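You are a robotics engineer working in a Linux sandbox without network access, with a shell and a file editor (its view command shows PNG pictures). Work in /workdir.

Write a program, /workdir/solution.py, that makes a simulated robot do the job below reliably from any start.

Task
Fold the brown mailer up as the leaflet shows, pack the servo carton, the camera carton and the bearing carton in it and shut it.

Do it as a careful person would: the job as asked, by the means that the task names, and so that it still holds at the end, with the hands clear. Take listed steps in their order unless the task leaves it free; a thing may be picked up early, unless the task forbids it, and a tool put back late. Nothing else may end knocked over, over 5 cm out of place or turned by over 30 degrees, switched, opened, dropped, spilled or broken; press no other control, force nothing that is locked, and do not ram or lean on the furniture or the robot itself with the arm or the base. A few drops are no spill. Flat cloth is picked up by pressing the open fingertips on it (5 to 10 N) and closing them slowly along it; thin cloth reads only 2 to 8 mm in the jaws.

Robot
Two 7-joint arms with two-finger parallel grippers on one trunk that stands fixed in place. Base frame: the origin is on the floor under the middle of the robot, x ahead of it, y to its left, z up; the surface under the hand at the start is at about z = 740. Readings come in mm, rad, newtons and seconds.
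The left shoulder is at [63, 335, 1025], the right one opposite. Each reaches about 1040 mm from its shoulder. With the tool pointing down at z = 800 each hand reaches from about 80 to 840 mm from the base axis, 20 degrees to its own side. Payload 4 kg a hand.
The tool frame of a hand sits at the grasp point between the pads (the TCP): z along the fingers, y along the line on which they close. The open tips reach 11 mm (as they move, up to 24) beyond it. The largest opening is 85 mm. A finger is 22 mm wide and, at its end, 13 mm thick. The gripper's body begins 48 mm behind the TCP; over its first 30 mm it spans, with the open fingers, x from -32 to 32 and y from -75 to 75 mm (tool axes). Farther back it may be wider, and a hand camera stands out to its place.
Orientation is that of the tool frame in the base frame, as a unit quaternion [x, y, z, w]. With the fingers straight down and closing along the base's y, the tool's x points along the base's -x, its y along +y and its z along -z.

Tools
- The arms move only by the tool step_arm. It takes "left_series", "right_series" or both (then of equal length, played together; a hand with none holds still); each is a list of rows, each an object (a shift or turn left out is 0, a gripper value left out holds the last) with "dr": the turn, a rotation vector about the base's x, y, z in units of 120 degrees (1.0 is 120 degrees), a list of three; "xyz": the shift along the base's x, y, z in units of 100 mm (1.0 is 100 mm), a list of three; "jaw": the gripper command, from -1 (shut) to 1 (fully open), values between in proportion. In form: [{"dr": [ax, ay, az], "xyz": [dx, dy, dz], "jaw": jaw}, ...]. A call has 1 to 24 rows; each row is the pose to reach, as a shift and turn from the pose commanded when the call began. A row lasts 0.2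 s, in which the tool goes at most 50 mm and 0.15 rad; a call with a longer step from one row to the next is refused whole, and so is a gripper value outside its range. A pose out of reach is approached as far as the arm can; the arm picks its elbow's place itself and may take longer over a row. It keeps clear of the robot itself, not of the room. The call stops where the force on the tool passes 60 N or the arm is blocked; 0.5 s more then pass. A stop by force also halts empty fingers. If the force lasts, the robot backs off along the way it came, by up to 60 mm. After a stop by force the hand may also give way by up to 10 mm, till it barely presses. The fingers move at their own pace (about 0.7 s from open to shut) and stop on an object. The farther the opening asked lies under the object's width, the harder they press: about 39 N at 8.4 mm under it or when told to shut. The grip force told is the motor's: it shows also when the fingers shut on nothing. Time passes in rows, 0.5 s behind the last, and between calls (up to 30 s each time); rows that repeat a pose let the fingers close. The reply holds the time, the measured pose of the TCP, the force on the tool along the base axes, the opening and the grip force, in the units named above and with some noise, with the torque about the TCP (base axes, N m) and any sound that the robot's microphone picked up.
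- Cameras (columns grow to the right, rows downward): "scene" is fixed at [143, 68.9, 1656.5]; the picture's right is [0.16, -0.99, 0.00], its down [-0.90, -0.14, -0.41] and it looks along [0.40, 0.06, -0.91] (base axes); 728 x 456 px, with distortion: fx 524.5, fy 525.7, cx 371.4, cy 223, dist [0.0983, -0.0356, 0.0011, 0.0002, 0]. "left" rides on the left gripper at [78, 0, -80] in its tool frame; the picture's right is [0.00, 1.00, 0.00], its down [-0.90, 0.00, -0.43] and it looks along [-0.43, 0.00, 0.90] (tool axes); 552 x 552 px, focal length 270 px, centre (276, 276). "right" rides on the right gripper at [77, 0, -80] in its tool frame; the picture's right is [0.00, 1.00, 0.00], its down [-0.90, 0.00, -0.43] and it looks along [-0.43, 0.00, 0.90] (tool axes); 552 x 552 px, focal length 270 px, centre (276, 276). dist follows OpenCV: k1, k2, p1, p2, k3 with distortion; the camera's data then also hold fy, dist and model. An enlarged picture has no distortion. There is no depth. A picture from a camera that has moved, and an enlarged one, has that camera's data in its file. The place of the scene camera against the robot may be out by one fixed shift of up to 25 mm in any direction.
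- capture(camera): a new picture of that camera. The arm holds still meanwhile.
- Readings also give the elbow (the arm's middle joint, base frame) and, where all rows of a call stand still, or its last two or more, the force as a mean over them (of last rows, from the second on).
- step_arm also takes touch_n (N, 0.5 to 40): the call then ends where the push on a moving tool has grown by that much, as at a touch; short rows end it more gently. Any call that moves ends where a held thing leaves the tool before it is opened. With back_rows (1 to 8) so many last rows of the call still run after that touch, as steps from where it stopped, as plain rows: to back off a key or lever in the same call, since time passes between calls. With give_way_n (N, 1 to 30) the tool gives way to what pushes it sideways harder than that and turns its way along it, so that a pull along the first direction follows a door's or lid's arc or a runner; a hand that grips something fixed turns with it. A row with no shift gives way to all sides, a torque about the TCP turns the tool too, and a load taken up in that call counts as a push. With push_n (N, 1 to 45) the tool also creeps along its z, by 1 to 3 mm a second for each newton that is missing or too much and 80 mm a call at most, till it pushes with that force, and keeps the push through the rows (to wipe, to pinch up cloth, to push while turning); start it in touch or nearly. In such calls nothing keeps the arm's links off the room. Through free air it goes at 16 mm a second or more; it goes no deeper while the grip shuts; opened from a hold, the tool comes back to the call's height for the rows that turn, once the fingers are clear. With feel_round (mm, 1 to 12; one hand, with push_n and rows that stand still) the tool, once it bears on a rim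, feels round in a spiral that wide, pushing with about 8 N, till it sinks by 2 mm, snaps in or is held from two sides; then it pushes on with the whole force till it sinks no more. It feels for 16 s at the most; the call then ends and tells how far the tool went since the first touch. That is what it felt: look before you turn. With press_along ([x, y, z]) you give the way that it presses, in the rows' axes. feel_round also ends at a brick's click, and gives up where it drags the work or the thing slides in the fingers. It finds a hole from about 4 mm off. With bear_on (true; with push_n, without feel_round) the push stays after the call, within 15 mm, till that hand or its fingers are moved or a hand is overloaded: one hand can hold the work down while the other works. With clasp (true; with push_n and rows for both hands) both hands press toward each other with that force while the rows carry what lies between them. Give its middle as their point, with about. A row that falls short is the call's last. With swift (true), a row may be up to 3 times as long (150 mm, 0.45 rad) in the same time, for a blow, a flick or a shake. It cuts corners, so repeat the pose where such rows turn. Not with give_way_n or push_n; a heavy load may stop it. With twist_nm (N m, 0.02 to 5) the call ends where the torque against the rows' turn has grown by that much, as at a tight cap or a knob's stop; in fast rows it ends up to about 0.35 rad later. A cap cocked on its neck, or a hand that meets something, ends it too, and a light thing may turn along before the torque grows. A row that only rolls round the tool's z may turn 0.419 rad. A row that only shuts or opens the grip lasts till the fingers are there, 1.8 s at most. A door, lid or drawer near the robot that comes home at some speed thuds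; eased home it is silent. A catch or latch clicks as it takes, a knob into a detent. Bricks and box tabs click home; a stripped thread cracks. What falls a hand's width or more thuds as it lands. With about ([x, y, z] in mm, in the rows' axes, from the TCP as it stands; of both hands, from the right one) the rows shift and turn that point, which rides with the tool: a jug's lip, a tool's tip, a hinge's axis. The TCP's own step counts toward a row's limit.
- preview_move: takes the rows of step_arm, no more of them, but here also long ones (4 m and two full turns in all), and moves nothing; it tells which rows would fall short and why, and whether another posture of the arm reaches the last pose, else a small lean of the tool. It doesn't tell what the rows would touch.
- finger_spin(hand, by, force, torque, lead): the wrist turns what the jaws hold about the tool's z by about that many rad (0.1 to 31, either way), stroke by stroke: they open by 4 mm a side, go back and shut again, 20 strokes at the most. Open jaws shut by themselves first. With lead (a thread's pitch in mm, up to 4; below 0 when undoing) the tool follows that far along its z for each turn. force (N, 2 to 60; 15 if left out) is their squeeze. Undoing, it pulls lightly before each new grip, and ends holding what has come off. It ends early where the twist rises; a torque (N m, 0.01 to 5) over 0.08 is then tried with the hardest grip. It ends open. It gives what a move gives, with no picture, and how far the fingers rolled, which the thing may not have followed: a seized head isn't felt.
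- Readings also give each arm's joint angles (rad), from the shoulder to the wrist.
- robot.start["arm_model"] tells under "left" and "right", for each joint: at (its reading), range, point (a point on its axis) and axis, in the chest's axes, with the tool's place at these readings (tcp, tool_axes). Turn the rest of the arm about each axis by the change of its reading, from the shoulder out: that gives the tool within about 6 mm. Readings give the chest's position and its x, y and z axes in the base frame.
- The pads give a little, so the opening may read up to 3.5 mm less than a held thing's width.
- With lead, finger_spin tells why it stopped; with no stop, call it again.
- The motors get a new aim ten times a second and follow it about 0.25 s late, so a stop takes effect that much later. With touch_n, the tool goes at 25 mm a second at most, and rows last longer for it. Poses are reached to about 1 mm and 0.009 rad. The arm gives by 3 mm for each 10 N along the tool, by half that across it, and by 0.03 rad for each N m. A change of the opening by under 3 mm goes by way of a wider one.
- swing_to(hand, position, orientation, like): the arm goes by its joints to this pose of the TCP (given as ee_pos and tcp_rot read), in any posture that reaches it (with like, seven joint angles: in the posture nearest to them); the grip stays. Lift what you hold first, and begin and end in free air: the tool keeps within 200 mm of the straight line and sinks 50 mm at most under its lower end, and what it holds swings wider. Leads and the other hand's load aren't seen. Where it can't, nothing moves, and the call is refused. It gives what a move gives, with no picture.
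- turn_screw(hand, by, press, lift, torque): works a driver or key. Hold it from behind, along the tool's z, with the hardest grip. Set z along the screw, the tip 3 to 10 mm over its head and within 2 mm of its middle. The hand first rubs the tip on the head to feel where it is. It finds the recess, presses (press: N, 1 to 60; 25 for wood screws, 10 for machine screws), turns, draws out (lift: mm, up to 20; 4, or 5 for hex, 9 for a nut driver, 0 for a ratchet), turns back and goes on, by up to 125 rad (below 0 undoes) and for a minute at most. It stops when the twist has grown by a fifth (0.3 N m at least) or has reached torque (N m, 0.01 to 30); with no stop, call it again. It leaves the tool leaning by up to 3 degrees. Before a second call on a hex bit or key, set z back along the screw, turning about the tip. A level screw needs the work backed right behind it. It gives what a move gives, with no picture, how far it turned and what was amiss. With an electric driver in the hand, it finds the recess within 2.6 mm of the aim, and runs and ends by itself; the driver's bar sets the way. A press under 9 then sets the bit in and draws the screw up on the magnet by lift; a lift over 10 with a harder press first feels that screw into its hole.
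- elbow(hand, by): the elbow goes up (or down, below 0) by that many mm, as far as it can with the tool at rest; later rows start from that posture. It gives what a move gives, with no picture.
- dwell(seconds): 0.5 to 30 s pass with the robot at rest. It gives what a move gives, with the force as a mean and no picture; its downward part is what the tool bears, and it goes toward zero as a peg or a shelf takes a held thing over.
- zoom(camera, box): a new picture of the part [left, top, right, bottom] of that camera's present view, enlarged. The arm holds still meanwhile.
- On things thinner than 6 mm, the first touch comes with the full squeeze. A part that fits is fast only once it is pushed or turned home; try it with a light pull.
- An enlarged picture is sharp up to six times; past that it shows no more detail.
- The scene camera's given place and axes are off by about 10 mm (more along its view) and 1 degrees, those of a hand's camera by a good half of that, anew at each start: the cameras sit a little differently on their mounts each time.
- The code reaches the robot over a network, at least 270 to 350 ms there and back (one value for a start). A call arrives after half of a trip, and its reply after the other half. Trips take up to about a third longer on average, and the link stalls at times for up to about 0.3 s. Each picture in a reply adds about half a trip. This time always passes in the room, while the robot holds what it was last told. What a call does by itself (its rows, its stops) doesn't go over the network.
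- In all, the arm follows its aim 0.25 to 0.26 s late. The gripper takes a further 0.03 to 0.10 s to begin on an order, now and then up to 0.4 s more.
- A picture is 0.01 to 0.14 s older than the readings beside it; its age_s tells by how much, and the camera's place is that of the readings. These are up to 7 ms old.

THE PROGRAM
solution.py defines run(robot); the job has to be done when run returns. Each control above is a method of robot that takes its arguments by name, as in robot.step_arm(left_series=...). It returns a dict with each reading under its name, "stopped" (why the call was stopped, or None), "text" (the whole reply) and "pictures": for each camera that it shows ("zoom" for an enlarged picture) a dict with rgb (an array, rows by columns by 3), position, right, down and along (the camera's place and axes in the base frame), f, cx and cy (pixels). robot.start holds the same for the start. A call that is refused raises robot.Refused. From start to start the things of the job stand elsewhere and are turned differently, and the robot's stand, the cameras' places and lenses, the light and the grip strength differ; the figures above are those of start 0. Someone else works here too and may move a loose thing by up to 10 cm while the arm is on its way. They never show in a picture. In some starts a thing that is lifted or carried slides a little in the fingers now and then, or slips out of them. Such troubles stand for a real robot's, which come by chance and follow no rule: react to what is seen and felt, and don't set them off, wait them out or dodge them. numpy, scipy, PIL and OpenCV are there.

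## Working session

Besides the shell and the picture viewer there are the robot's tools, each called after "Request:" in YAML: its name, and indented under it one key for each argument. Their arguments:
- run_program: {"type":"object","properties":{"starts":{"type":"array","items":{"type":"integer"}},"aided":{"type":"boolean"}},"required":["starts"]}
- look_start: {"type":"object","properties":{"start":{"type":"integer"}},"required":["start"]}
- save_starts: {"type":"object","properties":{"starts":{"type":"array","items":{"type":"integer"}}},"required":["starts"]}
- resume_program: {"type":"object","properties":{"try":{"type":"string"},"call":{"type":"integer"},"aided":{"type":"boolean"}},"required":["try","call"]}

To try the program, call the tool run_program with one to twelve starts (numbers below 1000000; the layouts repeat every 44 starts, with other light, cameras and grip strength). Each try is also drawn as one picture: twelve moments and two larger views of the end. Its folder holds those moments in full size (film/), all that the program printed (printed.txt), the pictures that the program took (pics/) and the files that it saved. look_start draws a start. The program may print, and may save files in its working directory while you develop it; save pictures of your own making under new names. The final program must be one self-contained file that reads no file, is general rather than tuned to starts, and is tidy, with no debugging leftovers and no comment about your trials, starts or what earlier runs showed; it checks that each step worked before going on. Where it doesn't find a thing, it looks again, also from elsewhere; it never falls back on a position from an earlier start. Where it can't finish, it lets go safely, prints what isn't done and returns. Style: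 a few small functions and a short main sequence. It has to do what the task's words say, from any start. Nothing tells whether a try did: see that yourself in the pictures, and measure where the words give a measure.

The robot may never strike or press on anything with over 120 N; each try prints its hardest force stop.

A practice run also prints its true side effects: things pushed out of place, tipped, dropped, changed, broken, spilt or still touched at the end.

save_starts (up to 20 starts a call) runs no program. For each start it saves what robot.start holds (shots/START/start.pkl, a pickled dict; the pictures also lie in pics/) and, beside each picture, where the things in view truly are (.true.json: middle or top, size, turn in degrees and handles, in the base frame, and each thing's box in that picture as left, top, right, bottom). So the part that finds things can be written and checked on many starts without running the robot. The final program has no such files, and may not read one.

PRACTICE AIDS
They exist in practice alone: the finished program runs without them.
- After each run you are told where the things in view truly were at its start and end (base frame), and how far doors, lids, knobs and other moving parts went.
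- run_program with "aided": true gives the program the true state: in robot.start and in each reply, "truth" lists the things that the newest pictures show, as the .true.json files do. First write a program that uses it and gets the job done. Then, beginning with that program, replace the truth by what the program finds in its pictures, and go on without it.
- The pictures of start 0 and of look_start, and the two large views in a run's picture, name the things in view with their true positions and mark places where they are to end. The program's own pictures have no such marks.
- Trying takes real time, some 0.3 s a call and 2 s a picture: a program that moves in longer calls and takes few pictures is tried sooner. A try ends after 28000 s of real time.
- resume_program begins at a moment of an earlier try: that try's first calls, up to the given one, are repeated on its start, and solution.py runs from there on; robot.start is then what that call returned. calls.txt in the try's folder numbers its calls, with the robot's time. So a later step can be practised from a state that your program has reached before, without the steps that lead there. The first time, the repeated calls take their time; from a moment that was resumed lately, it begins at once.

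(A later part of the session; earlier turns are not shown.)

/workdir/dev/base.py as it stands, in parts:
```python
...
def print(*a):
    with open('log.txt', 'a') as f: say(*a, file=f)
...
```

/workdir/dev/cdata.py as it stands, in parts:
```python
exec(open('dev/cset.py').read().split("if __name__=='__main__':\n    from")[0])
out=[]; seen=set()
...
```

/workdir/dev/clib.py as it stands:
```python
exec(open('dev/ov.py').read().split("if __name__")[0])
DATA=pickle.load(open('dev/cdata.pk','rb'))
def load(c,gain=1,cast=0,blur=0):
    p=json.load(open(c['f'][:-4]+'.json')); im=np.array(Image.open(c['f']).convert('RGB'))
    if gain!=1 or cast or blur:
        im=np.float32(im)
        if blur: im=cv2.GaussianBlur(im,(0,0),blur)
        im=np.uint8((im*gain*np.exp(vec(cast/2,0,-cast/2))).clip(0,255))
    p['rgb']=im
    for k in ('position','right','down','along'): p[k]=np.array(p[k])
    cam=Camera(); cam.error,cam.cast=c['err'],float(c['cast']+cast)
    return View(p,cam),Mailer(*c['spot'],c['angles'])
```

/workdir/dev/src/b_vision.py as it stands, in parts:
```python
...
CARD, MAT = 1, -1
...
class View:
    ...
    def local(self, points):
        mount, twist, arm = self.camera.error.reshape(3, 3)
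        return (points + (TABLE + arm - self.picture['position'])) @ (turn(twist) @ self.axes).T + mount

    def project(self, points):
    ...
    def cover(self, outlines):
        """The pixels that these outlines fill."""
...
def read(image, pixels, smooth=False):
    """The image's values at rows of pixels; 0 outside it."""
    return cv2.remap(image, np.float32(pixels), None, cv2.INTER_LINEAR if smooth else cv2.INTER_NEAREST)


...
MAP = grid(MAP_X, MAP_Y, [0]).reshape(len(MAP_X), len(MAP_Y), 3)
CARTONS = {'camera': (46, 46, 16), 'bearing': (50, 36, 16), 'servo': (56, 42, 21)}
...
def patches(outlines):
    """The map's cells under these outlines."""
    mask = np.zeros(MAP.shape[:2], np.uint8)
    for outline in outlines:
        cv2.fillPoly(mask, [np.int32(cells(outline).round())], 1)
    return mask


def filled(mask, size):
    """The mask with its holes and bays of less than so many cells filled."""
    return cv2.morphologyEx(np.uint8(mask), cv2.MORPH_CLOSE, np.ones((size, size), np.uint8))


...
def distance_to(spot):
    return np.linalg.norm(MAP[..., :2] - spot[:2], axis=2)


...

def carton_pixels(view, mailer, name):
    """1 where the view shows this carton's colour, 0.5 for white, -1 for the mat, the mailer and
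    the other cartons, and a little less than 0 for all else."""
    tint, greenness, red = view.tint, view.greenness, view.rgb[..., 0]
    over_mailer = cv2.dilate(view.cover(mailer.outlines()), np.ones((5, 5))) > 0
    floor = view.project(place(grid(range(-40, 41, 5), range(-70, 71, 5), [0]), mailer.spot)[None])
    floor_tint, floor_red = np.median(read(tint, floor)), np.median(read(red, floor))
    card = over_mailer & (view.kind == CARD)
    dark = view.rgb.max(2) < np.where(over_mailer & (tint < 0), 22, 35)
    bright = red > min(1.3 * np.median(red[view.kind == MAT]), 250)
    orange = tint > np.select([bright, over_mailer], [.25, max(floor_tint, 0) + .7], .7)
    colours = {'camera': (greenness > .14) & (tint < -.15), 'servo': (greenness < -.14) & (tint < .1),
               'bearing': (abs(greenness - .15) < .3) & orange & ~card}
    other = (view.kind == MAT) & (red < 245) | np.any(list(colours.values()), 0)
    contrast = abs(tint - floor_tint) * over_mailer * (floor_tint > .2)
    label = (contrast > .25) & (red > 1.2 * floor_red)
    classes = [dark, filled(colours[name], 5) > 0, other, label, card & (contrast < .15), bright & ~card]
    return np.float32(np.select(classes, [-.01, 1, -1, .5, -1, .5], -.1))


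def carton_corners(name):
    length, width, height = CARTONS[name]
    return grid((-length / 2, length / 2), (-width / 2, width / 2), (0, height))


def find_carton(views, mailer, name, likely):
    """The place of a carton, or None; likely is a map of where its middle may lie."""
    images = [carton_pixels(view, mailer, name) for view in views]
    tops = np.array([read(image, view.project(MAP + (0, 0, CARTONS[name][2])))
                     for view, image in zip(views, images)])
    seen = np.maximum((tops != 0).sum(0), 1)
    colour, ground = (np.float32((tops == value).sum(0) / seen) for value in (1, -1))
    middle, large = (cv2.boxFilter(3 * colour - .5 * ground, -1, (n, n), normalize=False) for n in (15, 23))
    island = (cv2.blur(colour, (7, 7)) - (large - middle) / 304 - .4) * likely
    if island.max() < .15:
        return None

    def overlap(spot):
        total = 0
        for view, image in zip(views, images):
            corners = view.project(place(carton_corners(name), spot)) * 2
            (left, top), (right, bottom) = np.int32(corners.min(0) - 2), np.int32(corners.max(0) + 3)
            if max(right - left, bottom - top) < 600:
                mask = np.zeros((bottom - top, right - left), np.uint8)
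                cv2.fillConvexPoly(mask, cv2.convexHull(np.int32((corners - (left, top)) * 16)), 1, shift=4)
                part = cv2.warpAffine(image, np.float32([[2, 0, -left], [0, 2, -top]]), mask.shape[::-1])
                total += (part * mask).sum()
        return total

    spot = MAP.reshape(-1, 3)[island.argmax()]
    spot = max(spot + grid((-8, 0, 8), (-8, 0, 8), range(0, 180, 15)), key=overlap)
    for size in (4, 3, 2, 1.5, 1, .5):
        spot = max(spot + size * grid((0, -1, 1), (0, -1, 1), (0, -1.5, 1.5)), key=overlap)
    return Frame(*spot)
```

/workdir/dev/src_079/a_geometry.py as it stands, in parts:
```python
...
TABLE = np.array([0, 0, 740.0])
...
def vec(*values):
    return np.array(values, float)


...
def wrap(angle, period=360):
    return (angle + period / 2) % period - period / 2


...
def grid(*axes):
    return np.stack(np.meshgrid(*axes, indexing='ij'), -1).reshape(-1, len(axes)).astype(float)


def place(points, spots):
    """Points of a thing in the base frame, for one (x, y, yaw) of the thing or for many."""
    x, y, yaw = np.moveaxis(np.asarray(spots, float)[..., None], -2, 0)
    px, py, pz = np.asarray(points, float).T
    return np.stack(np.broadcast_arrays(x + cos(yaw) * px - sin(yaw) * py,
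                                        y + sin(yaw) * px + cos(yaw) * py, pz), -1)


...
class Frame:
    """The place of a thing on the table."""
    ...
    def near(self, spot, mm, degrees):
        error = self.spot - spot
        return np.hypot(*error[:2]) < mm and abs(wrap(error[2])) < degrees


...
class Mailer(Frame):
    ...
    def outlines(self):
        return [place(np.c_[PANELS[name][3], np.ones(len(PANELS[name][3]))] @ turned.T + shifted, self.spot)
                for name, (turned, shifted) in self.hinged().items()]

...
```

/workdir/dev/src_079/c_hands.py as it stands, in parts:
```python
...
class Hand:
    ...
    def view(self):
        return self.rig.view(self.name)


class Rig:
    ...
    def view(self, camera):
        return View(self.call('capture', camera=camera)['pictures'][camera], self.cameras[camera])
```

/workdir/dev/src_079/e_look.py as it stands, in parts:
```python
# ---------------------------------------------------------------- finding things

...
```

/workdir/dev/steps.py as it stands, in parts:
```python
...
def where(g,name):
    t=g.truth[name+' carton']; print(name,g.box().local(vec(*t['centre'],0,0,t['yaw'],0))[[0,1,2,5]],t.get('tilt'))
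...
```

View /workdir/dev/s.png

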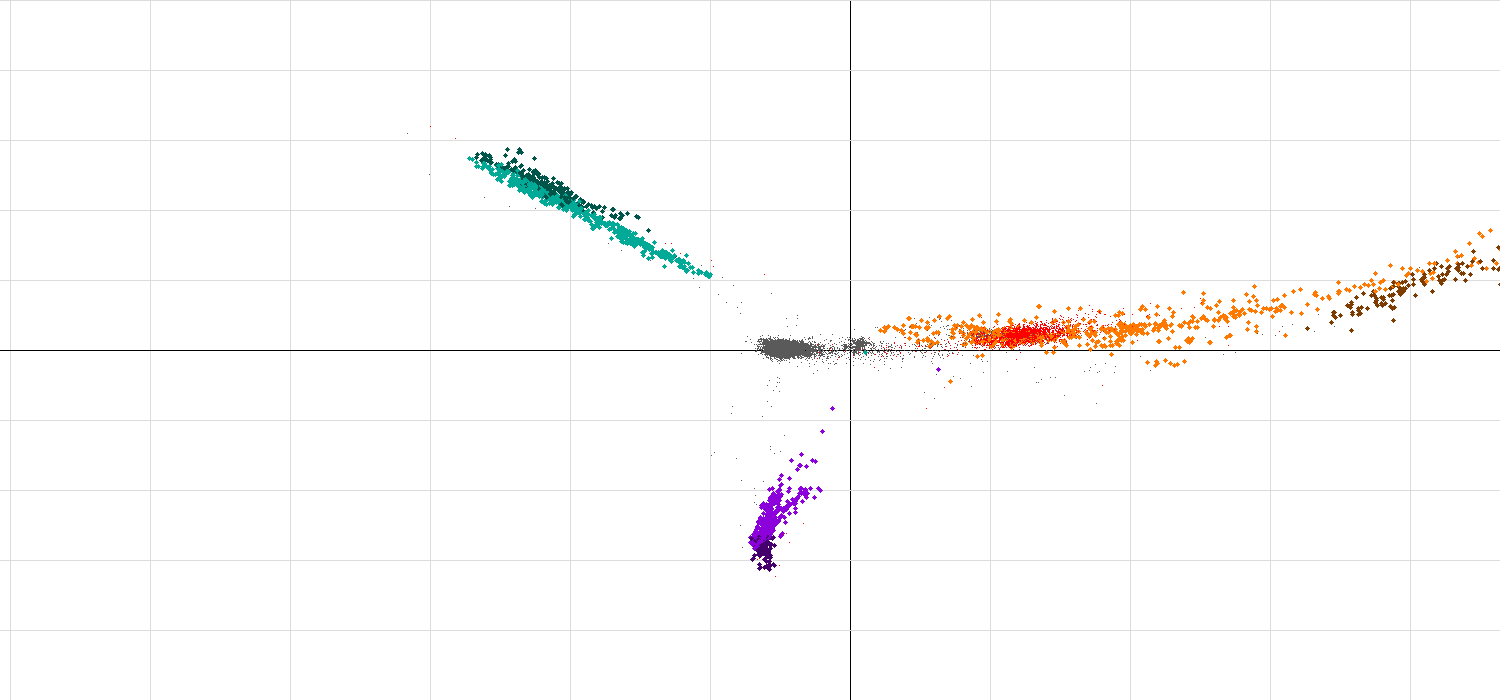

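```bash
cd /workdir; cat > dev/cnew.py <<'E'
import os
P=eval(os.environ.get('P','{}'))
def carton_colour(view, mailer, name):
    blown = view.rgb > 250
    tint = view.tint.clip(np.where(blown[..., 0], 0, -9), np.where(blown[..., 2], 0, 9))
    over_mailer = cv2.dilate(view.cover(mailer.outlines()), np.ones((5, 5))) > 0
    orange = np.where(over_mailer, P.get('om',1.2), np.interp(view.rgb[..., 0], [P.get('r0',180), 255], [.7, P.get('o',.15)]))
    colour = {'camera': (view.greenness > .14) & (tint < -.15), 'servo': (view.greenness < -.14) & (tint < P.get('st',.2)),
              'bearing': (abs(view.greenness - .15) < .3) & (tint > orange)}[name]
    colour = filled(colour & (view.rgb.max(2) > P.get('dk',25)), 5)
    return np.float32(np.select([colour > 0, (view.kind == MAT) | over_mailer], [1, -1], 0))

def islands(view, image, name):
    top = read(image, view.project(MAP + (0, 0, CARTONS[name][2])))
    colour, ground = (np.float32(top == value) for value in (1, -1))
    def ring(a):
        middle, large = (cv2.boxFilter(a, -1, (n, n), normalize=False) for n in (15, 23))
        return (large - middle) / 304
    return cv2.blur(colour, (7, 7)), ring(colour), ring(ground)

def match_print(view, colour, name, near):
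    length, width, height = CARTONS[name]
    pixels = view.project(near + grid(range(-70, 71), range(-70, 71), [height])).reshape(141, 141, 2)
    coloured, rgb = read(np.float32(colour > 0), pixels, True), read(view.rgb, pixels, True)
    low, high = np.percentile(rgb.min(2)[30:-30,30:-30], (P.get('lo',50), 99))
    white = ((rgb.min(2) - low) / (high - low + 1)).clip(0, 1)
    dark = (1 - rgb.max(2) / np.median(rgb.max(2))).clip(0, 1)
    image = np.float32(np.dstack([coloured, white * P.get('w',1), np.maximum(coloured, dark * P.get('d',1)) * P.get('s',.5)]))
    eye = view.picture['position'] - TABLE - near
    def match(yaw):
        top = place(grid((-length / 2, length / 2), (-width / 2, .18 * width, width / 2), [0]), (0, 0, yaw))[:, :2]
        foot = top + (eye[:2] - top) * height / eye[2]
        template = np.zeros((3, 101, 101), np.uint8)
        for layer, points in zip(template, (top[[0, 1, 3, 4]], top[[1, 2, 4, 5]], np.vstack([top, foot]))):
            cv2.fillConvexPoly(layer, cv2.convexHull(np.int32((points[:, ::-1] + 50) * 16)), 255, cv2.LINE_AA, 4)
        template = np.float32(np.dstack(template))
        template /= template.sum((0, 1)) / template.sum((0,1)).round(-0) if 0 else 255
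        if P.get('sub'): template[..., 2] -= template[..., :2].sum(2).clip(0,1)
        scores = cv2.matchTemplate(image, template, cv2.TM_CCORR)
        x, y = np.unravel_index(scores.argmax(), scores.shape)
        return scores.max() / template.sum(), near[0] + x - 20, near[1] + y - 20, yaw
    yaw = max(map(match, range(0, 360, 15)))[3]
    return max(map(match, yaw + np.arange(-9, 10, 1.5)))

def find_new(view, mailer, name, likely):
    colour = carton_colour(view, mailer, name)
    a, b, c = islands(view, colour, name)
    island = (a - P.get('b',3) * b + P.get('g',.25) * c - P.get('t',.2)) * likely
    if island.max() < .12: return None
    return Frame(*match_print(view, colour, name, MAP.reshape(-1, 3)[island.argmax()])[1:])
E
cat > dev/ceval.py <<'E'
exec(open('dev/clib.py').read()); exec(open('dev/cnew.py').read())
def likely_for(c,m):
    if c['inside']: return patches([place([(-40,-70,0),(40,-70,0),(40,70,0),(-40,70,0)],m.spot)])
    return (c['support']>-30)*(distance_to(vec(60,-335,0))<850)
def err(a):
    c,aug,old=a; v,m=load(c,*aug); name=c['name']
    f=find_carton([v],m,name,likely_for(c,m)) if old else find_new(v,m,name,likely_for(c,m))
    return None if f is None else np.r_[f.spot[:2]-c['true'][:2],wrap(f.spot[2]-c['true'][2],90 if name=='camera' else 180)]
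def report(cs,es):
    for kind in ('far','near','inside'):
        sel=[e for c,e in zip(cs,es) if c['kind']==kind]; E=np.array([e for e in sel if e is not None]); d=np.hypot(E[:,0],E[:,1])
        print('  %-6s %4d none %3d  med %.2f  >4:%3d >7:%3d >30:%3d ang>6:%3d'%(kind,len(sel),len(sel)-len(E),np.median(d),(d>4).sum(),(d>7).sum(),(d>30).sum(),(abs(E[:,2])>6).sum()))
for c in DATA:
    if 'kind' not in c: c['kind']='inside' if c['inside'] else 'near' if np.linalg.norm(json.load(open(c['f'][:-4]+'.json'))['position']-TABLE-np.r_[c['true'][:2],0])<260 else 'far'
if __name__=='__main__':
    from multiprocessing import Pool
    cv2.setNumThreads(1); old=sys.argv[1]=='old'; cs=DATA[::int(sys.argv[2])]
    for aug in eval(sys.argv[3]) if len(sys.argv)>3 else [()]:
        t=time.time()
        with Pool(2) as p: es=p.map(err,[(c,aug,old) for c in cs],8)
        print(sys.argv[1],aug,P,'%.0fs'%(time.time()-t)); report(cs,es); pickle.dump((cs,es,aug),open('dev/ce_%s.pk'%sys.argv[1],'wb'))
E
export OMP_NUM_THREADS=1 OPENBLAS_NUM_THREADS=1; python3 dev/ceval.py old 3; python3 dev/ceval.py new 3
```

```text
old () {} 45s
  far     274 none   1  med 1.58  >4: 24 >7:  2 >30:  1 ang>6:  5
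  near    355 none   0  med 1.12  >4:  3 >7:  1 >30:  0 ang>6:  3
  inside  165 none   0  med 1.58  >4: 13 >7:  8 >30:  0 ang>6:  3
new () {} 60s
  far     274 none   0  med 1.41  >4: 13 >7:  4 >30:  1 ang>6:  1
  near    355 none   0  med 2.00  >4: 19 >7:  3 >30:  0 ang>6:  2
  inside  165 none   0  med 1.41  >4:  4 >7:  3 >30:  0 ang>6:  0
```

```bash
cd /workdir; cat > dev/cshow.py <<'E'
exec(open('dev/ceval.py').read().split("if __name__=='__main__':\n    from")[0])
cs,es,aug=pickle.load(open('dev/ce_%s.pk'%sys.argv[1],'rb')); kinds=sys.argv[2].split(','); lim=float(sys.argv[3]); ims=[]; seen=set()
for c,e in sorted(zip(cs,es),key=lambda a:-999 if a[1] is None else -np.hypot(*a[1][:2])):
    if c['kind'] in kinds and (e is None or np.hypot(*e[:2])>lim or abs(e[2])>lim*1.6) and len(ims)<20:
        key=(c['r'].split('_')[1],c['name'],c['kind'])
        if key in seen: continue
        seen.add(key); v,m=load(c,*aug); name=c['name']; k=carton_colour(v,m,name); P0=np.r_[c['true'][:2],8]
        cx,cy=np.int32(v.project(P0)); h=int(v.picture['f']*70/v.local(P0)[2])
        im=np.array(v.picture['rgb']).copy(); lab=np.full_like(im,70); lab[k==1]=(255,0,0); lab[k==-1]=(0,0,160)
        M=np.float32([[90/h,0,90-cx*90/h],[0,90/h,90-cy*90/h]]); im=cv2.warpAffine(im,M,(180,180)); lab=cv2.warpAffine(lab,M,(180,180))
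        for spot,col in ((c['true'],(0,255,0)),)+(((c['true']+e,(255,255,0)),) if e is not None else ()):
            p=v.project(place(carton_corners(name),spot))@M[:,:2].T+M[:,2]; cv2.polylines(lab,[cv2.convexHull(np.int32(p))],1,col)
        cv2.putText(im,'%s %d %s'%(c['r'],c['n'],name[:3]),(2,12),0,.45,(255,0,0),1); cv2.putText(lab,str(e),(2,174),0,.4,(255,255,0),1)
        ims.append(np.hstack([im,lab]))
ims+=[ims[0]*0]*(-len(ims)%4); Image.fromarray(np.vstack([np.hstack(ims[k:k+4]) for k in range(0,len(ims),4)])).save('dev/s.png')
E
python3 dev/cshow.py new far,near,inside 4.5
```

```text
(no output)
```

View /workdir/dev/s.png

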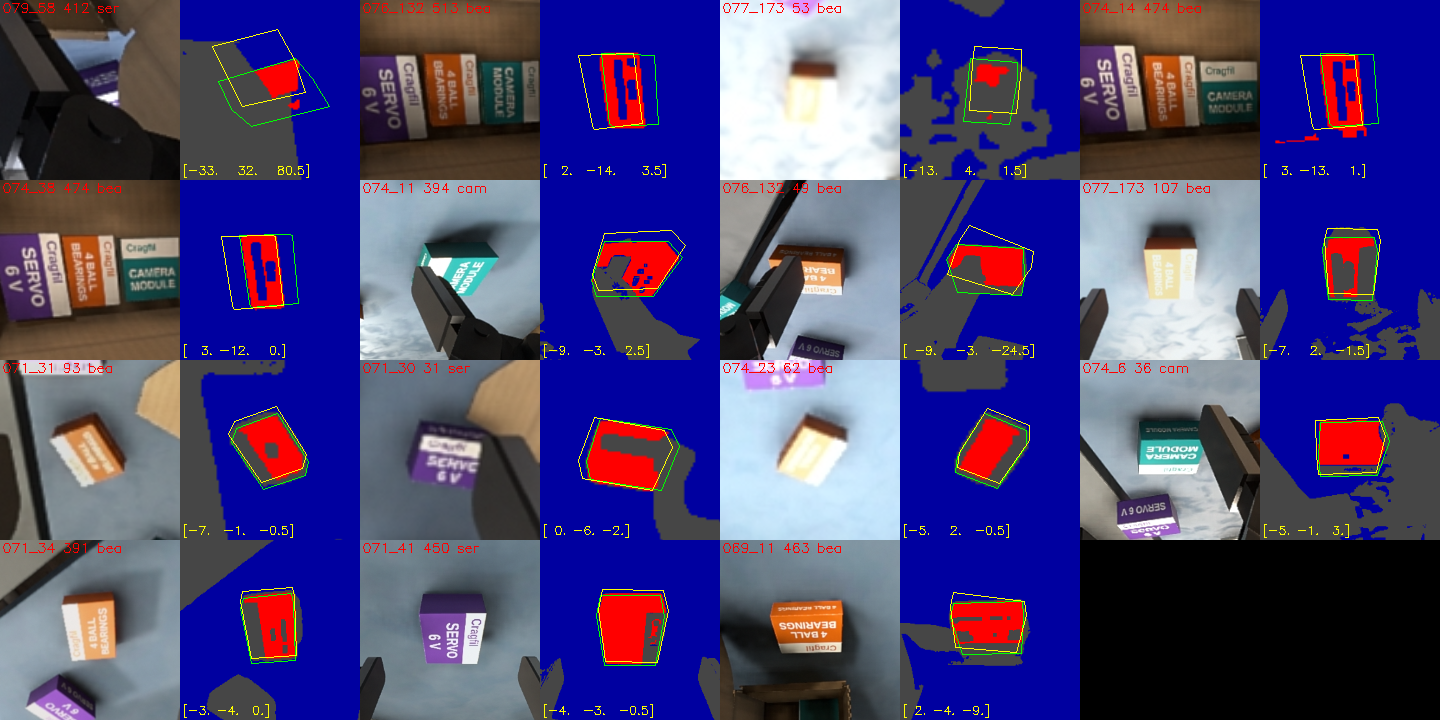

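```bash
cd /workdir; cat > dev/csweep.py <<'E'
exec(open('dev/ceval.py').read().split("if __name__=='__main__':\n    from")[0])
def prep(a):
    c,aug=a; v,m=load(c,*aug); name=c['name']; H=CARTONS[name][2]; near=np.r_[(c['true'][:2]/5).round()*5,0]
    px=v.project(near+grid(range(-70,71),range(-70,71),[H])).reshape(141,141,2)
    return dict(name=name,kind=c['kind'] if aug==() else 'aug'+c['kind'],true=c['true']-near,eye=v.picture['position']-TABLE-near,col=read(np.float32(carton_colour(v,m,name)>0),px,True),rgb=read(v.rgb,px,True))
def fit1(a):
    p,Q=a; length,width,height=CARTONS[p['name']]; coloured,rgb,eye=p['col'],p['rgb'],p['eye']
    low,high=np.percentile(rgb.min(2)[30:-30,30:-30],(Q.get('lo',50),99)); white=((rgb.min(2)-low)/(high-low+1)).clip(0,1)
    mx=rgb.max(2); lit=(mx/np.percentile(mx[30:-30,30:-30],Q.get('lp',90))).clip(0,1); dark=(1-mx/np.median(mx)).clip(0,1)
    image=np.float32(np.dstack([coloured*lit**Q.get('e',0)+Q.get('tw',0)*white*(1-coloured),white*Q.get('w',1),np.maximum(coloured,dark*Q.get('d',1))*Q.get('s',.5)]))
    def match(yaw):
        top=place(grid((-length/2,length/2),(-width/2,.18*width,width/2),[0]),(0,0,yaw))[:,:2]; foot=top+(eye[:2]-top)*height/eye[2]
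        t=np.zeros((3,101,101),np.uint8)
        for layer,points in zip(t,(top[[0,1,3,4]],top[[1,2,4,5]],np.vstack([top,foot]))): cv2.fillConvexPoly(layer,cv2.convexHull(np.int32((points[:,::-1]+50)*16)),255,cv2.LINE_AA,4)
        t=np.float32(np.dstack(t))/255
        if Q.get('sub'): t[...,2]-=t[...,:2].sum(2).clip(0,1)
        s=cv2.matchTemplate(image,t,cv2.TM_CCORR); x,y=np.unravel_index(s.argmax(),s.shape)
        return s.max()/(t.sum() if Q.get('n',1) else 1),x-20,y-20,yaw
    yaw=max(map(match,range(0,360,15)))[3]; f=vec(*max(map(match,yaw+np.arange(-9,10,1.5)))[1:])
    return np.r_[f[:2]-p['true'][:2],wrap(f[2]-p['true'][2],90 if p['name']=='camera' else 180)]
if __name__=='__main__':
    from multiprocessing import Pool
    cv2.setNumThreads(1)
    if sys.argv[1]=='prep':
        rs=np.random.RandomState(0); jobs=[(c,()) for c in DATA[::5]]+[(c,(rs.uniform(1,1.45),rs.uniform(-.15,.15),rs.choice([0,1.]))) for c in DATA[2::7]]
        with Pool(2) as p: pickle.dump(p.map(prep,jobs,8),open('dev/cpatch.pk','wb'))
    else:
        ps=pickle.load(open('dev/cpatch.pk','rb'))
        for Q in eval(sys.argv[1]):
            with Pool(2) as p: E=np.array(p.map(fit1,[(q,Q) for q in ps],16))
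            d=np.hypot(E[:,0],E[:,1]); out=[]
            for k in ('far','near','inside','augfar','augnear','auginside'):
                s=np.array([q['kind']==k for q in ps]); out.append('%.2f/%2d/%2d/%2d'%(d[s].clip(0,8).mean(),(d[s]>4).sum(),(d[s]>7).sum(),(abs(E[s,2])>6).sum()))
            print(' | '.join(out),Q,flush=True)
E
export OMP_NUM_THREADS=1 OPENBLAS_NUM_THREADS=1; python3 dev/csweep.py prep; time python3 dev/csweep.py "[{},dict(d=0),dict(e=1),dict(e=1,d=0),dict(e=1,d=0,s=1),dict(e=1,d=0,s=0),dict(e=1,sub=1),dict(e=1,d=0,tw=.5),dict(e=1,d=0,w=2),dict(e=2,d=0),dict(e=1,d=0,n=0)]"
```

```text
1.88/12/ 1/ 1 | 1.99/ 7/ 4/ 2 | 1.28/ 1/ 0/ 0 | 1.88/ 8/ 5/ 2 | 2.01/12/ 1/ 0 | 1.54/ 1/ 1/ 0 {}
1.69/ 8/ 1/ 1 | 1.71/ 6/ 3/ 2 | 1.25/ 1/ 0/ 0 | 1.77/ 8/ 4/ 2 | 1.75/ 9/ 1/ 0 | 1.56/ 1/ 1/ 0 {'d': 0}
1.62/ 6/ 1/ 1 | 1.72/ 6/ 3/ 2 | 1.18/ 1/ 0/ 0 | 1.61/ 5/ 3/ 2 | 1.72/ 6/ 1/ 0 | 1.55/ 1/ 1/ 0 {'e': 1}
1.53/ 6/ 1/ 1 | 1.50/ 4/ 3/ 3 | 1.19/ 1/ 0/ 0 | 1.68/ 6/ 3/ 2 | 1.55/ 4/ 1/ 0 | 1.56/ 1/ 1/ 0 {'e': 1, 'd': 0}
1.44/ 5/ 1/ 1 | 1.48/ 4/ 3/ 2 | 1.19/ 1/ 0/ 0 | 1.70/ 6/ 3/ 2 | 1.55/ 5/ 1/ 0 | 1.57/ 1/ 1/ 0 {'e': 1, 'd': 0, 's': 1}
1.60/ 7/ 1/ 1 | 1.56/ 4/ 3/ 4 | 1.25/ 1/ 0/ 0 | 1.59/ 7/ 3/ 2 | 1.63/ 4/ 1/ 0 | 1.39/ 1/ 1/ 0 {'e': 1, 'd': 0, 's': 0}
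1.53/ 5/ 1/ 1 | 1.46/ 4/ 3/ 3 | 1.23/ 1/ 0/ 0 | 1.46/ 3/ 2/ 2 | 1.48/ 2/ 1/ 0 | 1.41/ 1/ 1/ 0 {'e': 1, 'sub': 1}
1.53/ 6/ 1/ 1 | 1.56/ 5/ 4/ 3 | 1.15/ 1/ 0/ 0 | 1.60/ 6/ 3/ 2 | 1.60/ 5/ 2/ 1 | 1.52/ 1/ 1/ 0 {'e': 1, 'd': 0, 'tw': 0.5}
1.48/ 5/ 1/ 1 | 1.45/ 4/ 3/ 3 | 1.22/ 2/ 1/ 0 | 1.57/ 5/ 3/ 2 | 1.49/ 4/ 1/ 0 | 1.47/ 1/ 1/ 0 {'e': 1, 'd': 0, 'w': 2}
1.48/ 6/ 1/ 1 | 1.44/ 3/ 3/ 3 | 1.16/ 1/ 0/ 0 | 1.65/ 5/ 3/ 2 | 1.48/ 3/ 1/ 0 | 1.49/ 1/ 1/ 0 {'e': 2, 'd': 0}
1.51/ 6/ 1/ 0 | 1.53/ 4/ 3/ 3 | 1.20/ 1/ 0/ 0 | 1.66/ 6/ 3/ 3 | 1.54/ 4/ 1/ 0 | 1.56/ 1/ 1/ 0 {'e': 1, 'd': 0, 'n': 0}/workdir/dev/csweep.py:9: RuntimeWarning: divide by zero encountered in divide
  mx=rgb.max(2); lit=(mx/np.percentile(mx[30:-30,30:-30],Q.get('lp',90))).clip(0,1); dark=(1-mx/np.median(mx)).clip(0,1)
/workdir/dev/csweep.py:9: RuntimeWarning: invalid value encountered in divide
  mx=rgb.max(2); lit=(mx/np.percentile(mx[30:-30,30:-30],Q.get('lp',90))).clip(0,1); dark=(1-mx/np.median(mx)).clip(0,1)
/workdir/dev/csweep.py:9: RuntimeWarning: divide by zero encountered in divide
  mx=rgb.max(2); lit=(mx/np.percentile(mx[30:-30,30:-30],Q.get('lp',90))).clip(0,1); dark=(1-mx/np.median(mx)).clip(0,1)
/workdir/dev/csweep.py:9: RuntimeWarning: invalid value encountered in divide
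  mx=rgb.max(2); lit=(mx/np.percentile(mx[30:-30,30:-30],Q.get('lp',90))).clip(0,1); dark=(1-mx/np.median(mx)).clip(0,1)
/workdir/dev/csweep.py:9: RuntimeWarning: divide by zero encountered in divide
  mx=rgb.max(2); lit=(mx/np.percentile(mx[30:-30,30:-30],Q.get('lp',90))).clip(0,1); dark=(1-mx/np.median(mx)).clip(0,1)
/workdir/dev/csweep.py:9: RuntimeWarning: invalid value encountered in divide
  mx=rgb.max(2); lit=(mx/np.percentile(mx[30:-30,30:-30],Q.get('lp',90))).clip(0,1); dark=(1-mx/np.median(mx)).clip(0,1)
/workdir/dev/csweep.py:9: RuntimeWarning: divide by zero encountered in divide
  mx=rgb.max(2); lit=(mx/np.percentile(mx[30:-30,30:-30],Q.get('lp',90))).clip(0,1); dark=(1-mx/np.median(mx)).clip(0,1)
/workdir/dev/csweep.py:9: RuntimeWarning: invalid value encountered in divide
  mx=rgb.max(2); lit=(mx/np.percentile(mx[30:-30,30:-30],Q.get('lp',90))).clip(0,1); dark=(1-mx/np.median(mx)).clip(0,1)
/workdir/dev/csweep.py:9: RuntimeWarning: divide by zero encountered in divide
  mx=rgb.max(2); lit=(mx/np.percentile(mx[30:-30,30:-30],Q.get('lp',90))).clip(0,1); dark=(1-mx/np.median(mx)).clip(0,1)
/workdir/dev/csweep.py:9: RuntimeWarning: invalid value encountered in divide
  mx=rgb.max(2); lit=(mx/np.percentile(mx[30:-30,30:-30],Q.get('lp',90))).clip(0,1); dark=(1-mx/np.median(mx)).clip(0,1)
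/workdir/dev/csweep.py:9: RuntimeWarning: divide by zero encountered in divide
  mx=rgb.max(2); lit=(mx/np.percentile(mx[30:-30,30:-30],Q.get('lp',90))).clip(0,1); dark=(1-mx/np.median(mx)).clip(0,1)
/workdir/dev/csweep.py:9: RuntimeWarning: invalid value encountered in divide
  mx=rgb.max(2); lit=(mx/np.percentile(mx[30:-30,30:-30],Q.get('lp',90))).clip(0,1); dark=(1-mx/np.median(mx)).clip(0,1)
/workdir/dev/csweep.py:9: RuntimeWarning: divide by zero encountered in divide
  mx=rgb.max(2); lit=(mx/np.percentile(mx[30:-30,30:-30],Q.get('lp',90))).clip(0,1); dark=(1-mx/np.median(mx)).clip(0,1)
/workdir/dev/csweep.py:9: RuntimeWarning: invalid value encountered in divide
  mx=rgb.max(2); lit=(mx/np.percentile(mx[30:-30,30:-30],Q.get('lp',90))).clip(0,1); dark=(1-mx/np.median(mx)).clip(0,1)
/workdir/dev/csweep.py:9: RuntimeWarning: divide by zero encountered in divide
  mx=rgb.max(2); lit=(mx/np.percentile(mx[30:-30,30:-30],Q.get('lp',90))).clip(0,1); dark=(1-mx/np.median(mx)).clip(0,1)
/workdir/dev/csweep.py:9: RuntimeWarning: invalid value encountered in divide
  mx=rgb.max(2); lit=(mx/np.percentile(mx[30:-30,30:-30],Q.get('lp',90))).clip(0,1); dark=(1-mx/np.median(mx)).clip(0,1)
/workdir/dev/csweep.py:9: RuntimeWarning: divide by zero encountered in divide
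  mx=rgb.max(2); lit=(mx/np.percentile(mx[30:-30,30:-30],Q.get('lp',90))).clip(0,1); dark=(1-mx/np.median(mx)).clip(0,1)
/workdir/dev/csweep.py:9: RuntimeWarning: invalid value encountered in divide
  mx=rgb.max(2); lit=(mx/np.percentile(mx[30:-30,30:-30],Q.get('lp',90))).clip(0,1); dark=(1-mx/np.median(mx)).clip(0,1)
/workdir/dev/csweep.py:9: RuntimeWarning: divide by zero encountered in divide
  mx=rgb.max(2); lit=(mx/np.percentile(mx[30:-30,30:-30],Q.get('lp',90))).clip(0,1); dark=(1-mx/np.median(mx)).clip(0,1)
/workdir/dev/csweep.py:9: RuntimeWarning: invalid value encountered in divide
  mx=rgb.max(2); lit=(mx/np.percentile(mx[30:-30,30:-30],Q.get('lp',90))).clip(0,1); dark=(1-mx/np.median(mx)).clip(0,1)
/workdir/dev/csweep.py:9: RuntimeWarning: divide by zero encountered in divide
  mx=rgb.max(2); lit=(mx/np.percentile(mx[30:-30,30:-30],Q.get('lp',90))).clip(0,1); dark=(1-mx/np.median(mx)).clip(0,1)
/workdir/dev/csweep.py:9: RuntimeWarning: invalid value encountered in divide
  mx=rgb.max(2); lit=(mx/np.percentile(mx[30:-30,30:-30],Q.get('lp',90))).clip(0,1); dark=(1-mx/np.median(mx)).clip(0,1)
/workdir/dev/csweep.py:9: RuntimeWarning: divide by zero encountered in divide
  mx=rgb.max(2); lit=(mx/np.percentile(mx[30:-30,30:-30],Q.get('lp',90))).clip(0,1); dark=(1-mx/np.median(mx)).clip(0,1)
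/workdir/dev/csweep.py:9: RuntimeWarning: invalid value encountered in divide
  mx=rgb.max(2); lit=(mx/np.percentile(mx[30:-30,30:-30],Q.get('lp',90))).clip(0,1); dark=(1-mx/np.median(mx)).clip(0,1)
/workdir/dev/csweep.py:9: RuntimeWarning: divide by zero encountered in divide
  mx=rgb.max(2); lit=(mx/np.percentile(mx[30:-30,30:-30],Q.get('lp',90))).clip(0,1); dark=(1-mx/np.median(mx)).clip(0,1)
/workdir/dev/csweep.py:9: RuntimeWarning: invalid value encountered in divide
  mx=rgb.max(2); lit=(mx/np.percentile(mx[30:-30,30:-30],Q.get('lp',90))).clip(0,1); dark=(1-mx/np.median(mx)).clip(0,1)
/workdir/dev/csweep.py:9: RuntimeWarning: divide by zero encountered in divide
  mx=rgb.max(2); lit=(mx/np.percentile(mx[30:-30,30:-30],Q.get('lp',90))).clip(0,1); dark=(1-mx/np.median(mx)).clip(0,1)
/workdir/dev/csweep.py:9: RuntimeWarning: invalid value encountered in divide
  mx=rgb.max(2); lit=(mx/np.percentile(mx[30:-30,30:-30],Q.get('lp',90))).clip(0,1); dark=(1-mx/np.median(mx)).clip(0,1)
/workdir/dev/csweep.py:9: RuntimeWarning: divide by zero encountered in divide
  mx=rgb.max(2); lit=(mx/np.percentile(mx[30:-30,30:-30],Q.get('lp',90))).clip(0,1); dark=(1-mx/np.median(mx)).clip(0,1)
/workdir/dev/csweep.py:9: RuntimeWarning: invalid value encountered in divide
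  mx=rgb.max(2); lit=(mx/np.percentile(mx[30:-30,30:-30],Q.get('lp',90))).clip(0,1); dark=(1-mx/np.median(mx)).clip(0,1)
/workdir/dev/csweep.py:9: RuntimeWarning: divide by zero encountered in divide
  mx=rgb.max(2); lit=(mx/np.percentile(mx[30:-30,30:-30],Q.get('lp',90))).clip(0,1); dark=(1-mx/np.median(mx)).clip(0,1)
/workdir/dev/csweep.py:9: RuntimeWarning: invalid value encountered in divide
  mx=rgb.max(2); lit=(mx/np.percentile(mx[30:-30,30:-30],Q.get('lp',90))).clip(0,1); dark=(1-mx/np.median(mx)).clip(0,1)
/workdir/dev/csweep.py:9: RuntimeWarning: divide by zero encountered in divide
  mx=rgb.max(2); lit=(mx/np.percentile(mx[30:-30,30:-30],Q.get('lp',90))).clip(0,1); dark=(1-mx/np.median(mx)).clip(0,1)
/workdir/dev/csweep.py:9: RuntimeWarning: invalid value encountered in divide
  mx=rgb.max(2); lit=(mx/np.percentile(mx[30:-30,30:-30],Q.get('lp',90))).clip(0,1); dark=(1-mx/np.median(mx)).clip(0,1)
/workdir/dev/csweep.py:9: RuntimeWarning: divide by zero encountered in divide
  mx=rgb.max(2); lit=(mx/np.percentile(mx[30:-30,30:-30],Q.get('lp',90))).clip(0,1); dark=(1-mx/np.median(mx)).clip(0,1)
/workdir/dev/csweep.py:9: RuntimeWarning: invalid value encountered in divide
  mx=rgb.max(2); lit=(mx/np.percentile(mx[30:-30,30:-30],Q.get('lp',90))).clip(0,1); dark=(1-mx/np.median(mx)).clip(0,1)
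/workdir/dev/csweep.py:9: RuntimeWarning: divide by zero encountered in divide
  mx=rgb.max(2); lit=(mx/np.percentile(mx[30:-30,30:-30],Q.get('lp',90))).clip(0,1); dark=(1-mx/np.median(mx)).clip(0,1)
/workdir/dev/csweep.py:9: RuntimeWarning: invalid value encountered in divide
  mx=rgb.max(2); lit=(mx/np.percentile(mx[30:-30,30:-30],Q.get('lp',90))).clip(0,1); dark=(1-mx/np.median(mx)).clip(0,1)

real	6m58.718s
user	13m32.240s
sys	0m5.022s
```

```bash
cd /workdir; python3 - <<'E'
f='dev/src/b_vision.py'; s=open(f).read()
a=s.index('def carton_pixels'); b=s.index('# ---------------------------------------------------------------- finding things') if '- finding things' in s else len(s)
new='''def carton_corners(name):
    length, width, height = CARTONS[name]
    return grid((-length / 2, length / 2), (-width / 2, width / 2), (0, height))


def carton_pixels(view, mailer, name):
    """The pixels that show this carton's colour, and those that show the mat or the mailer."""
    red, _, blue = np.moveaxis(view.rgb, 2, 0)
    tint = view.tint.clip(np.where(red > 250, 0, -9), np.where(blue > 250, 0, 9))  # blown-out white has no tint
    over_mailer = cv2.dilate(view.cover(mailer.outlines()), np.ones((5, 5))) > 0
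    orange = tint > np.where(over_mailer, 1.2, np.interp(red, [180, 255], [.7, .15]))
    colours = {'camera': (view.greenness > .14) & (tint < -.15), 'servo': (view.greenness < -.14) & (tint < .2),
               'bearing': (abs(view.greenness - .15) < .3) & orange}
    coloured = filled(colours[name] & (view.rgb.max(2) > 25), 5)
    return np.float32(coloured), np.float32(((view.kind == MAT) | over_mailer) > coloured)


def match_carton(view, coloured, name, near):
    """The place near this one where the view best shows a carton's sides, coloured top and white band."""
    def match(yaw):
        top = place(grid((-length / 2, length / 2), (-width / 2, .18 * width, width / 2), [0]), (0, 0, yaw))[:, :2]
        foot = top + (eye[:2] - top) * height / eye[2]
        template = np.zeros((101, 101, 3), np.uint8)
        for points, layer in zip((np.vstack([top, foot]), top[[0, 1, 3, 4]], top[[1, 2, 4, 5]]), 255 * np.eye(3)):
            cv2.fillConvexPoly(template, cv2.convexHull(np.int32((points[:, ::-1] + 50) * 16)), layer, cv2.LINE_AA, 4)
        _, score, _, (y, x) = cv2.minMaxLoc(cv2.matchTemplate(np.float32(image), np.float32(template), cv2.TM_CCORR))
        return score / template.sum(), near[0] + x - 20, near[1] + y - 20, yaw

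    length, width, height = CARTONS[name]
    eye = view.picture['position'] - TABLE - near
    pixels = view.project(near + grid(range(-70, 71), range(-70, 71), [height])).reshape(141, 141, 2)
    coloured, rgb = read(coloured, pixels, True), read(view.rgb, pixels, True)
    least, most = rgb.min(2), rgb.max(2) + 1
    grey, white = np.percentile(least[30:-30, 30:-30], (50, 99))
    image = np.dstack([np.maximum(coloured, 1 - most / np.median(most)) / 2,
                       coloured * most / np.percentile(most[30:-30, 30:-30], 90),
                       (least - grey) / (white - grey + 1)]).clip(0, 1)
    roughly = max(map(match, range(0, 360, 15)))[3]
    return Frame(*max(map(match, roughly + np.arange(-9, 10, 1.5)))[1:])


def find_carton(view, mailer, name, likely):
    """The place of a carton, or None: an island of its colour. Likely is a map of where it may lie."""
    coloured, ground = carton_pixels(view, mailer, name)
    tops = view.project(MAP + (0, 0, CARTONS[name][2]))
    middle, large = (cv2.boxFilter(read(3 * coloured - .25 * ground, tops), -1, (n, n), normalize=False)
                     for n in (15, 23))
    island = (cv2.blur(read(coloured, tops), (7, 7)) - (large - middle) / 304 - .2) * likely
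    if island.max() < .12:
        return None
    return match_carton(view, coloured, name, MAP.reshape(-1, 3)[island.argmax()])


'''
open(f,'w').write(s[:a]+new+s[b:]); print(repr(s[b:b+50]),repr(s[-60:]))
E
tail -c 200 dev/src/b_vision.py; head -5 dev/src/e_look.py
cat > dev/cisl.py <<'E'
exec(open('dev/ceval.py').read().split("if __name__=='__main__':\n    from")[0])
def one(a):
    c,aug=a; v,m=load(c,*aug); out=[]
    names=[c['name']]+([n for n in ('camera','bearing') if c['k']<{'camera':18,'bearing':20}[n]] if c['inside'] else [])
    for name in names:
        col,gr=carton_pixels(v,m,name); tops=v.project(MAP+(0,0,CARTONS[name][2]))
        def ring(x):
            mi,la=(cv2.boxFilter(read(x,tops),-1,(n,n),normalize=False) for n in (15,23)); return (la-mi)/304
        A=cv2.blur(read(col,tops),(7,7)); sel=(likely_for(c,m)>0)&(A>.05); d=distance_to(c['true'])[sel] if name==c['name'] else np.full(sel.sum(),999.)
        out.append((c['r'],c['n'],name,c['kind'],aug,name==c['name'],np.float16(np.c_[A[sel],ring(col)[sel],ring(gr)[sel],d])))
    return out
if __name__=='__main__':
    from multiprocessing import Pool
    cv2.setNumThreads(1); rs=np.random.RandomState(1)
    jobs=[(c,()) for c in DATA]+[(c,(round(rs.uniform(.7,1.45),2),round(rs.uniform(-.15,.15),2),rs.choice([0,1.]))) for c in DATA]
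    with Pool(2) as p: pickle.dump(sum(p.map(one,jobs,16),[]),open('dev/cisl.pk','wb'))
E
export OMP_NUM_THREADS=1 OPENBLAS_NUM_THREADS=1; time python3 dev/cisl.py
cat > /tmp/b.py <<'E'
import pickle,numpy as np
R=pickle.load(open('dev/cisl.pk','rb'))
for b,g in ((3,.5),(3,.25),(3,.1),(3,0),(5,.25),(2,.25)):
    T=[];F=[]
    for r in R:
        x=np.float32(r[6]); s=x[:,0]-b*x[:,1]+g*x[:,2]; T.append(s[x[:,3]<30].max(initial=-1) if r[5] else np.nan); F.append(s[x[:,3]>50].max(initial=-1))
    T,F=np.array(T),np.array(F); aug=np.array([r[4]!=() for r in R])
    print(b,g,'true pct',np.nanpercentile(T,[.2,.5,1,2,5]).round(2),'false pct',np.percentile(F,[90,95,98,99,99.5,99.9]).round(2),'false>true',(F>T).sum(),(F>T)[~aug].sum())
E
python3 /tmp/b.py
```

```text
'' '1), (0, -1.5, 1.5)), key=overlap)\n    return Frame(*spot)\n\n\n'
ad(coloured, tops), (7, 7)) - (large - middle) / 304 - .2) * likely
    if island.max() < .12:
        return None
    return match_carton(view, coloured, name, MAP.reshape(-1, 3)[island.argmax()])


# ---------------------------------------------------------------- finding things

OVERLOOK = pose(60, 20, 250, 0, 25, gap=85)  # from here a hand sees into the mailer, over its upright lid
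LOOKOUT = pose(110, 100, 150, 0, 35, -90)  # from here it sees the mailer's back and side
NEARBY = grid(range(-120, 121, 8), range(-120, 121, 8), range(-32, 33, 4))
3 0.5 true pct [0.36 0.54 0.64 0.77 0.93] false pct [0.41 0.59 0.68 0.74 0.81 1.02] false>true 12 3
3 0.25 true pct [0.26 0.33 0.44 0.58 0.7 ] false pct [0.26 0.38 0.49 0.58 0.64 0.85] false>true 17 3
3 0.1 true pct [0.16 0.22 0.3  0.46 0.57] false pct [0.16 0.26 0.4  0.52 0.59 0.78] false>true 24 7
3 0 true pct [0.08 0.14 0.22 0.37 0.47] false pct [0.08 0.2  0.36 0.49 0.57 0.77] false>true 29 9
5 0.25 true pct [0.26 0.33 0.44 0.58 0.7 ] false pct [0.18 0.34 0.43 0.51 0.58 0.78] false>true 11 3
2 0.25 true pct [0.26 0.33 0.44 0.59 0.7 ] false pct [0.33 0.43 0.57 0.67 0.75 0.87] false>true 29 6
real	2m8.371s
user	4m1.956s
sys	0m10.222s
```

```bash
cd /workdir; cat > /tmp/b.py <<'E'
import pickle,numpy as np,collections
R=pickle.load(open('dev/cisl.pk','rb')); aug=np.array([r[4]!=() for r in R]); kind=np.array([r[3] for r in R]); name=np.array([r[2] for r in R])
for b,g in ((5,.25),(8,.25),(5,.5),(8,.4)):
    T=[];F=[]
    for r in R:
        x=np.float32(r[6]); s=x[:,0]-b*x[:,1]+g*x[:,2]; T.append(s[x[:,3]<30].max(initial=-1) if r[5] else np.nan); F.append(s[x[:,3]>50].max(initial=-1))
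    T,F=np.array(T),np.array(F); print(b,g)
    for k in ('far','near','inside'):
      for a in (0,1):
        s=(kind==k)&(aug==a); print('  ',k,a,s.sum(),'true',np.nanpercentile(T[s],[0,.5,1,2,5]).round(2),'false',np.percentile(F[s],[90,95,98,99,100]).round(2),'F>T',(F>T)[s].sum())
    if (b,g)==(5,.25):
        print(collections.Counter((r[0].split('_')[1],r[2],r[3]) for r,f in zip(R,F) if f>.42).most_common(14))
        for r,t,f in zip(R,T,F):
            if f>t or t<.3: print(r[:5],'%.2f %.2f'%(t,f))
E
python3 /tmp/b.py | sed 's/np.float64//g'
```

```text
5 0.25
   far 0 818 true [0.33 0.49 0.54 0.59 0.81] false [0.12 0.2  0.29 0.34 0.78] F>T 1
   far 1 818 true [-1.    0.15  0.26  0.3   0.43] false [0.12 0.21 0.29 0.34 0.79] F>T 3
   near 0 1051 true [0.44 0.65 0.72 0.8  0.86] false [0.07 0.26 0.41 0.58 0.95] F>T 2
   near 1 1051 true [0.21 0.39 0.48 0.62 0.73] false [0.14 0.27 0.47 0.62 0.88] F>T 5
   inside 0 1152 true [0.45 0.64 0.65 0.68 0.7 ] false [0.31 0.36 0.43 0.47 0.56] F>T 0
   inside 1 1152 true [0.45 0.57 0.59 0.62 0.66] false [0.36 0.41 0.47 0.5  0.64] F>T 0
[(('39', 'bearing', 'inside'), 10), (('49', 'bearing', 'inside'), 10), (('4', 'bearing', 'inside'), 8), (('135', 'bearing', 'inside'), 8), (('2', 'bearing', 'inside'), 6), (('142', 'bearing', 'inside'), 6), (('7', 'bearing', 'near'), 4), (('19', 'bearing', 'near'), 4), (('27', 'bearing', 'near'), 4), (('42', 'bearing', 'near'), 4), (('167', 'bearing', 'near'), 4), (('171', 'bearing', 'inside'), 4), (('14', 'bearing', 'inside'), 4), (('6', 'bearing', 'inside'), 3)]
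('069_7', 444, 'bearing', 'near', ()) 0.44 0.47
('072_8', 49, 'bearing', 'near', ()) 0.80 0.95
('079_58', 412, 'servo', 'far', ()) 0.49 0.78
('069_1', 31, 'bearing', 'far', (0.8, 0.15, (0.0))) 0.22 -1.00
('069_11', 443, 'bearing', 'near', (1.37, -0.04, (1.0))) 0.84 0.88
('069_7', 444, 'bearing', 'near', (0.8, -0.06, (1.0))) 0.45 0.53
('069_9', 127, 'bearing', 'far', (1.44, -0.13, (1.0))) 0.27 0.18
('070_28', 32, 'bearing', 'far', (1.31, -0.0, (1.0))) -1.00 -0.22
('070_28', 113, 'bearing', 'far', (0.75, 0.14, (1.0))) -1.00 -0.10
('070_28', 439, 'bearing', 'near', (1.4, 0.03, (0.0))) 0.39 0.42
('070_7', 445, 'bearing', 'near', (0.88, 0.06, (0.0))) 0.51 0.57
('071_32', 63, 'bearing', 'far', (1.41, 0.04, (1.0))) 0.30 0.12
('072_10', 76, 'bearing', 'far', (1.44, 0.03, (1.0))) 0.26 -1.00
('072_10', 123, 'bearing', 'far', (0.84, -0.13, (1.0))) 0.24 -1.00
('074_1', 78, 'bearing', 'far', (1.28, 0.14, (1.0))) 0.26 -1.00
('074_14', 77, 'bearing', 'far', (1.37, 0.11, (1.0))) -1.00 -1.00
('074_23', 31, 'bearing', 'far', (1.39, 0.02, (0.0))) 0.29 0.05
('074_23', 438, 'bearing', 'near', (0.88, -0.12, (0.0))) 0.39 0.53
('076_140', 121, 'bearing', 'far', (0.85, 0.06, (1.0))) 0.28 -0.52
('076_142', 128, 'bearing', 'far', (0.71, -0.02, (0.0))) -1.00 -1.00
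('077_173', 34, 'bearing', 'far', (1.29, -0.0, (1.0))) 0.21 0.10
('077_173', 53, 'bearing', 'far', (1.12, -0.02, (1.0))) 0.28 -1.00
('077_173', 126, 'bearing', 'far', (1.27, -0.11, (0.0))) 0.15 -1.00
('077_173', 466, 'bearing', 'near', (1.35, -0.07, (0.0))) 0.21 -0.04
('079_140', 77, 'bearing', 'far', (1.43, 0.07, (0.0))) 0.30 -0.53
('079_58', 412, 'servo', 'far', (1.23, 0.03, (1.0))) 0.48 0.79
8 0.25
   far 0 818 true [0.33 0.49 0.54 0.59 0.8 ] false [-0.04  0.18  0.22  0.28  0.75] F>T 1
   far 1 818 true [-1.    0.15  0.26  0.3   0.43] false [0.03 0.19 0.24 0.28 0.77] F>T 3
   near 0 1051 true [0.39 0.65 0.71 0.8  0.86] false [-0.17  0.19  0.39  0.51  0.86] F>T 1
   near 1 1051 true [0.21 0.39 0.45 0.62 0.73] false [-0.03  0.23  0.42  0.53  0.84] F>T 4
   inside 0 1152 true [0.45 0.64 0.64 0.66 0.7 ] false [0.31 0.35 0.43 0.47 0.56] F>T 0
   inside 1 1152 true [0.35 0.46 0.55 0.6  0.66] false [0.35 0.41 0.47 0.5  0.64] F>T 2
5 0.5
   far 0 818 true [0.54 0.71 0.76 0.81 1.  ] false [0.25 0.32 0.41 0.44 0.91] F>T 1
   far 1 818 true [-1.    0.2   0.35  0.45  0.63] false [0.27 0.34 0.42 0.49 0.93] F>T 3
   near 0 1051 true [0.6  0.87 0.89 1.   1.07] false [0.22 0.37 0.59 0.68 1.05] F>T 1
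   near 1 1051 true [0.23 0.6  0.66 0.77 0.91] false [0.26 0.4  0.6  0.76 1.06] F>T 2
   inside 0 1152 true [0.7  0.89 0.9  0.93 0.95] false [0.56 0.61 0.68 0.72 0.81] F>T 0
   inside 1 1152 true [0.7  0.82 0.84 0.86 0.91] false [0.6  0.66 0.72 0.75 0.89] F>T 0
8 0.4
   far 0 818 true [0.46 0.63 0.68 0.73 0.91] false [0.02 0.24 0.3  0.35 0.83] F>T 1
   far 1 818 true [-1.    0.18  0.31  0.39  0.56] false [0.11 0.26 0.33 0.37 0.85] F>T 3
   near 0 1051 true [0.52 0.79 0.81 0.93 0.99] false [-0.07  0.25  0.48  0.6   0.93] F>T 1
   near 1 1051 true [0.22 0.5  0.59 0.7  0.84] false [0.06 0.3  0.51 0.63 0.92] F>T 2
   inside 0 1152 true [0.6  0.79 0.79 0.81 0.85] false [0.46 0.5  0.58 0.62 0.71] F>T 0
   inside 1 1152 true [0.48 0.61 0.7  0.74 0.81] false [0.5  0.56 0.62 0.65 0.79] F>T 2
```

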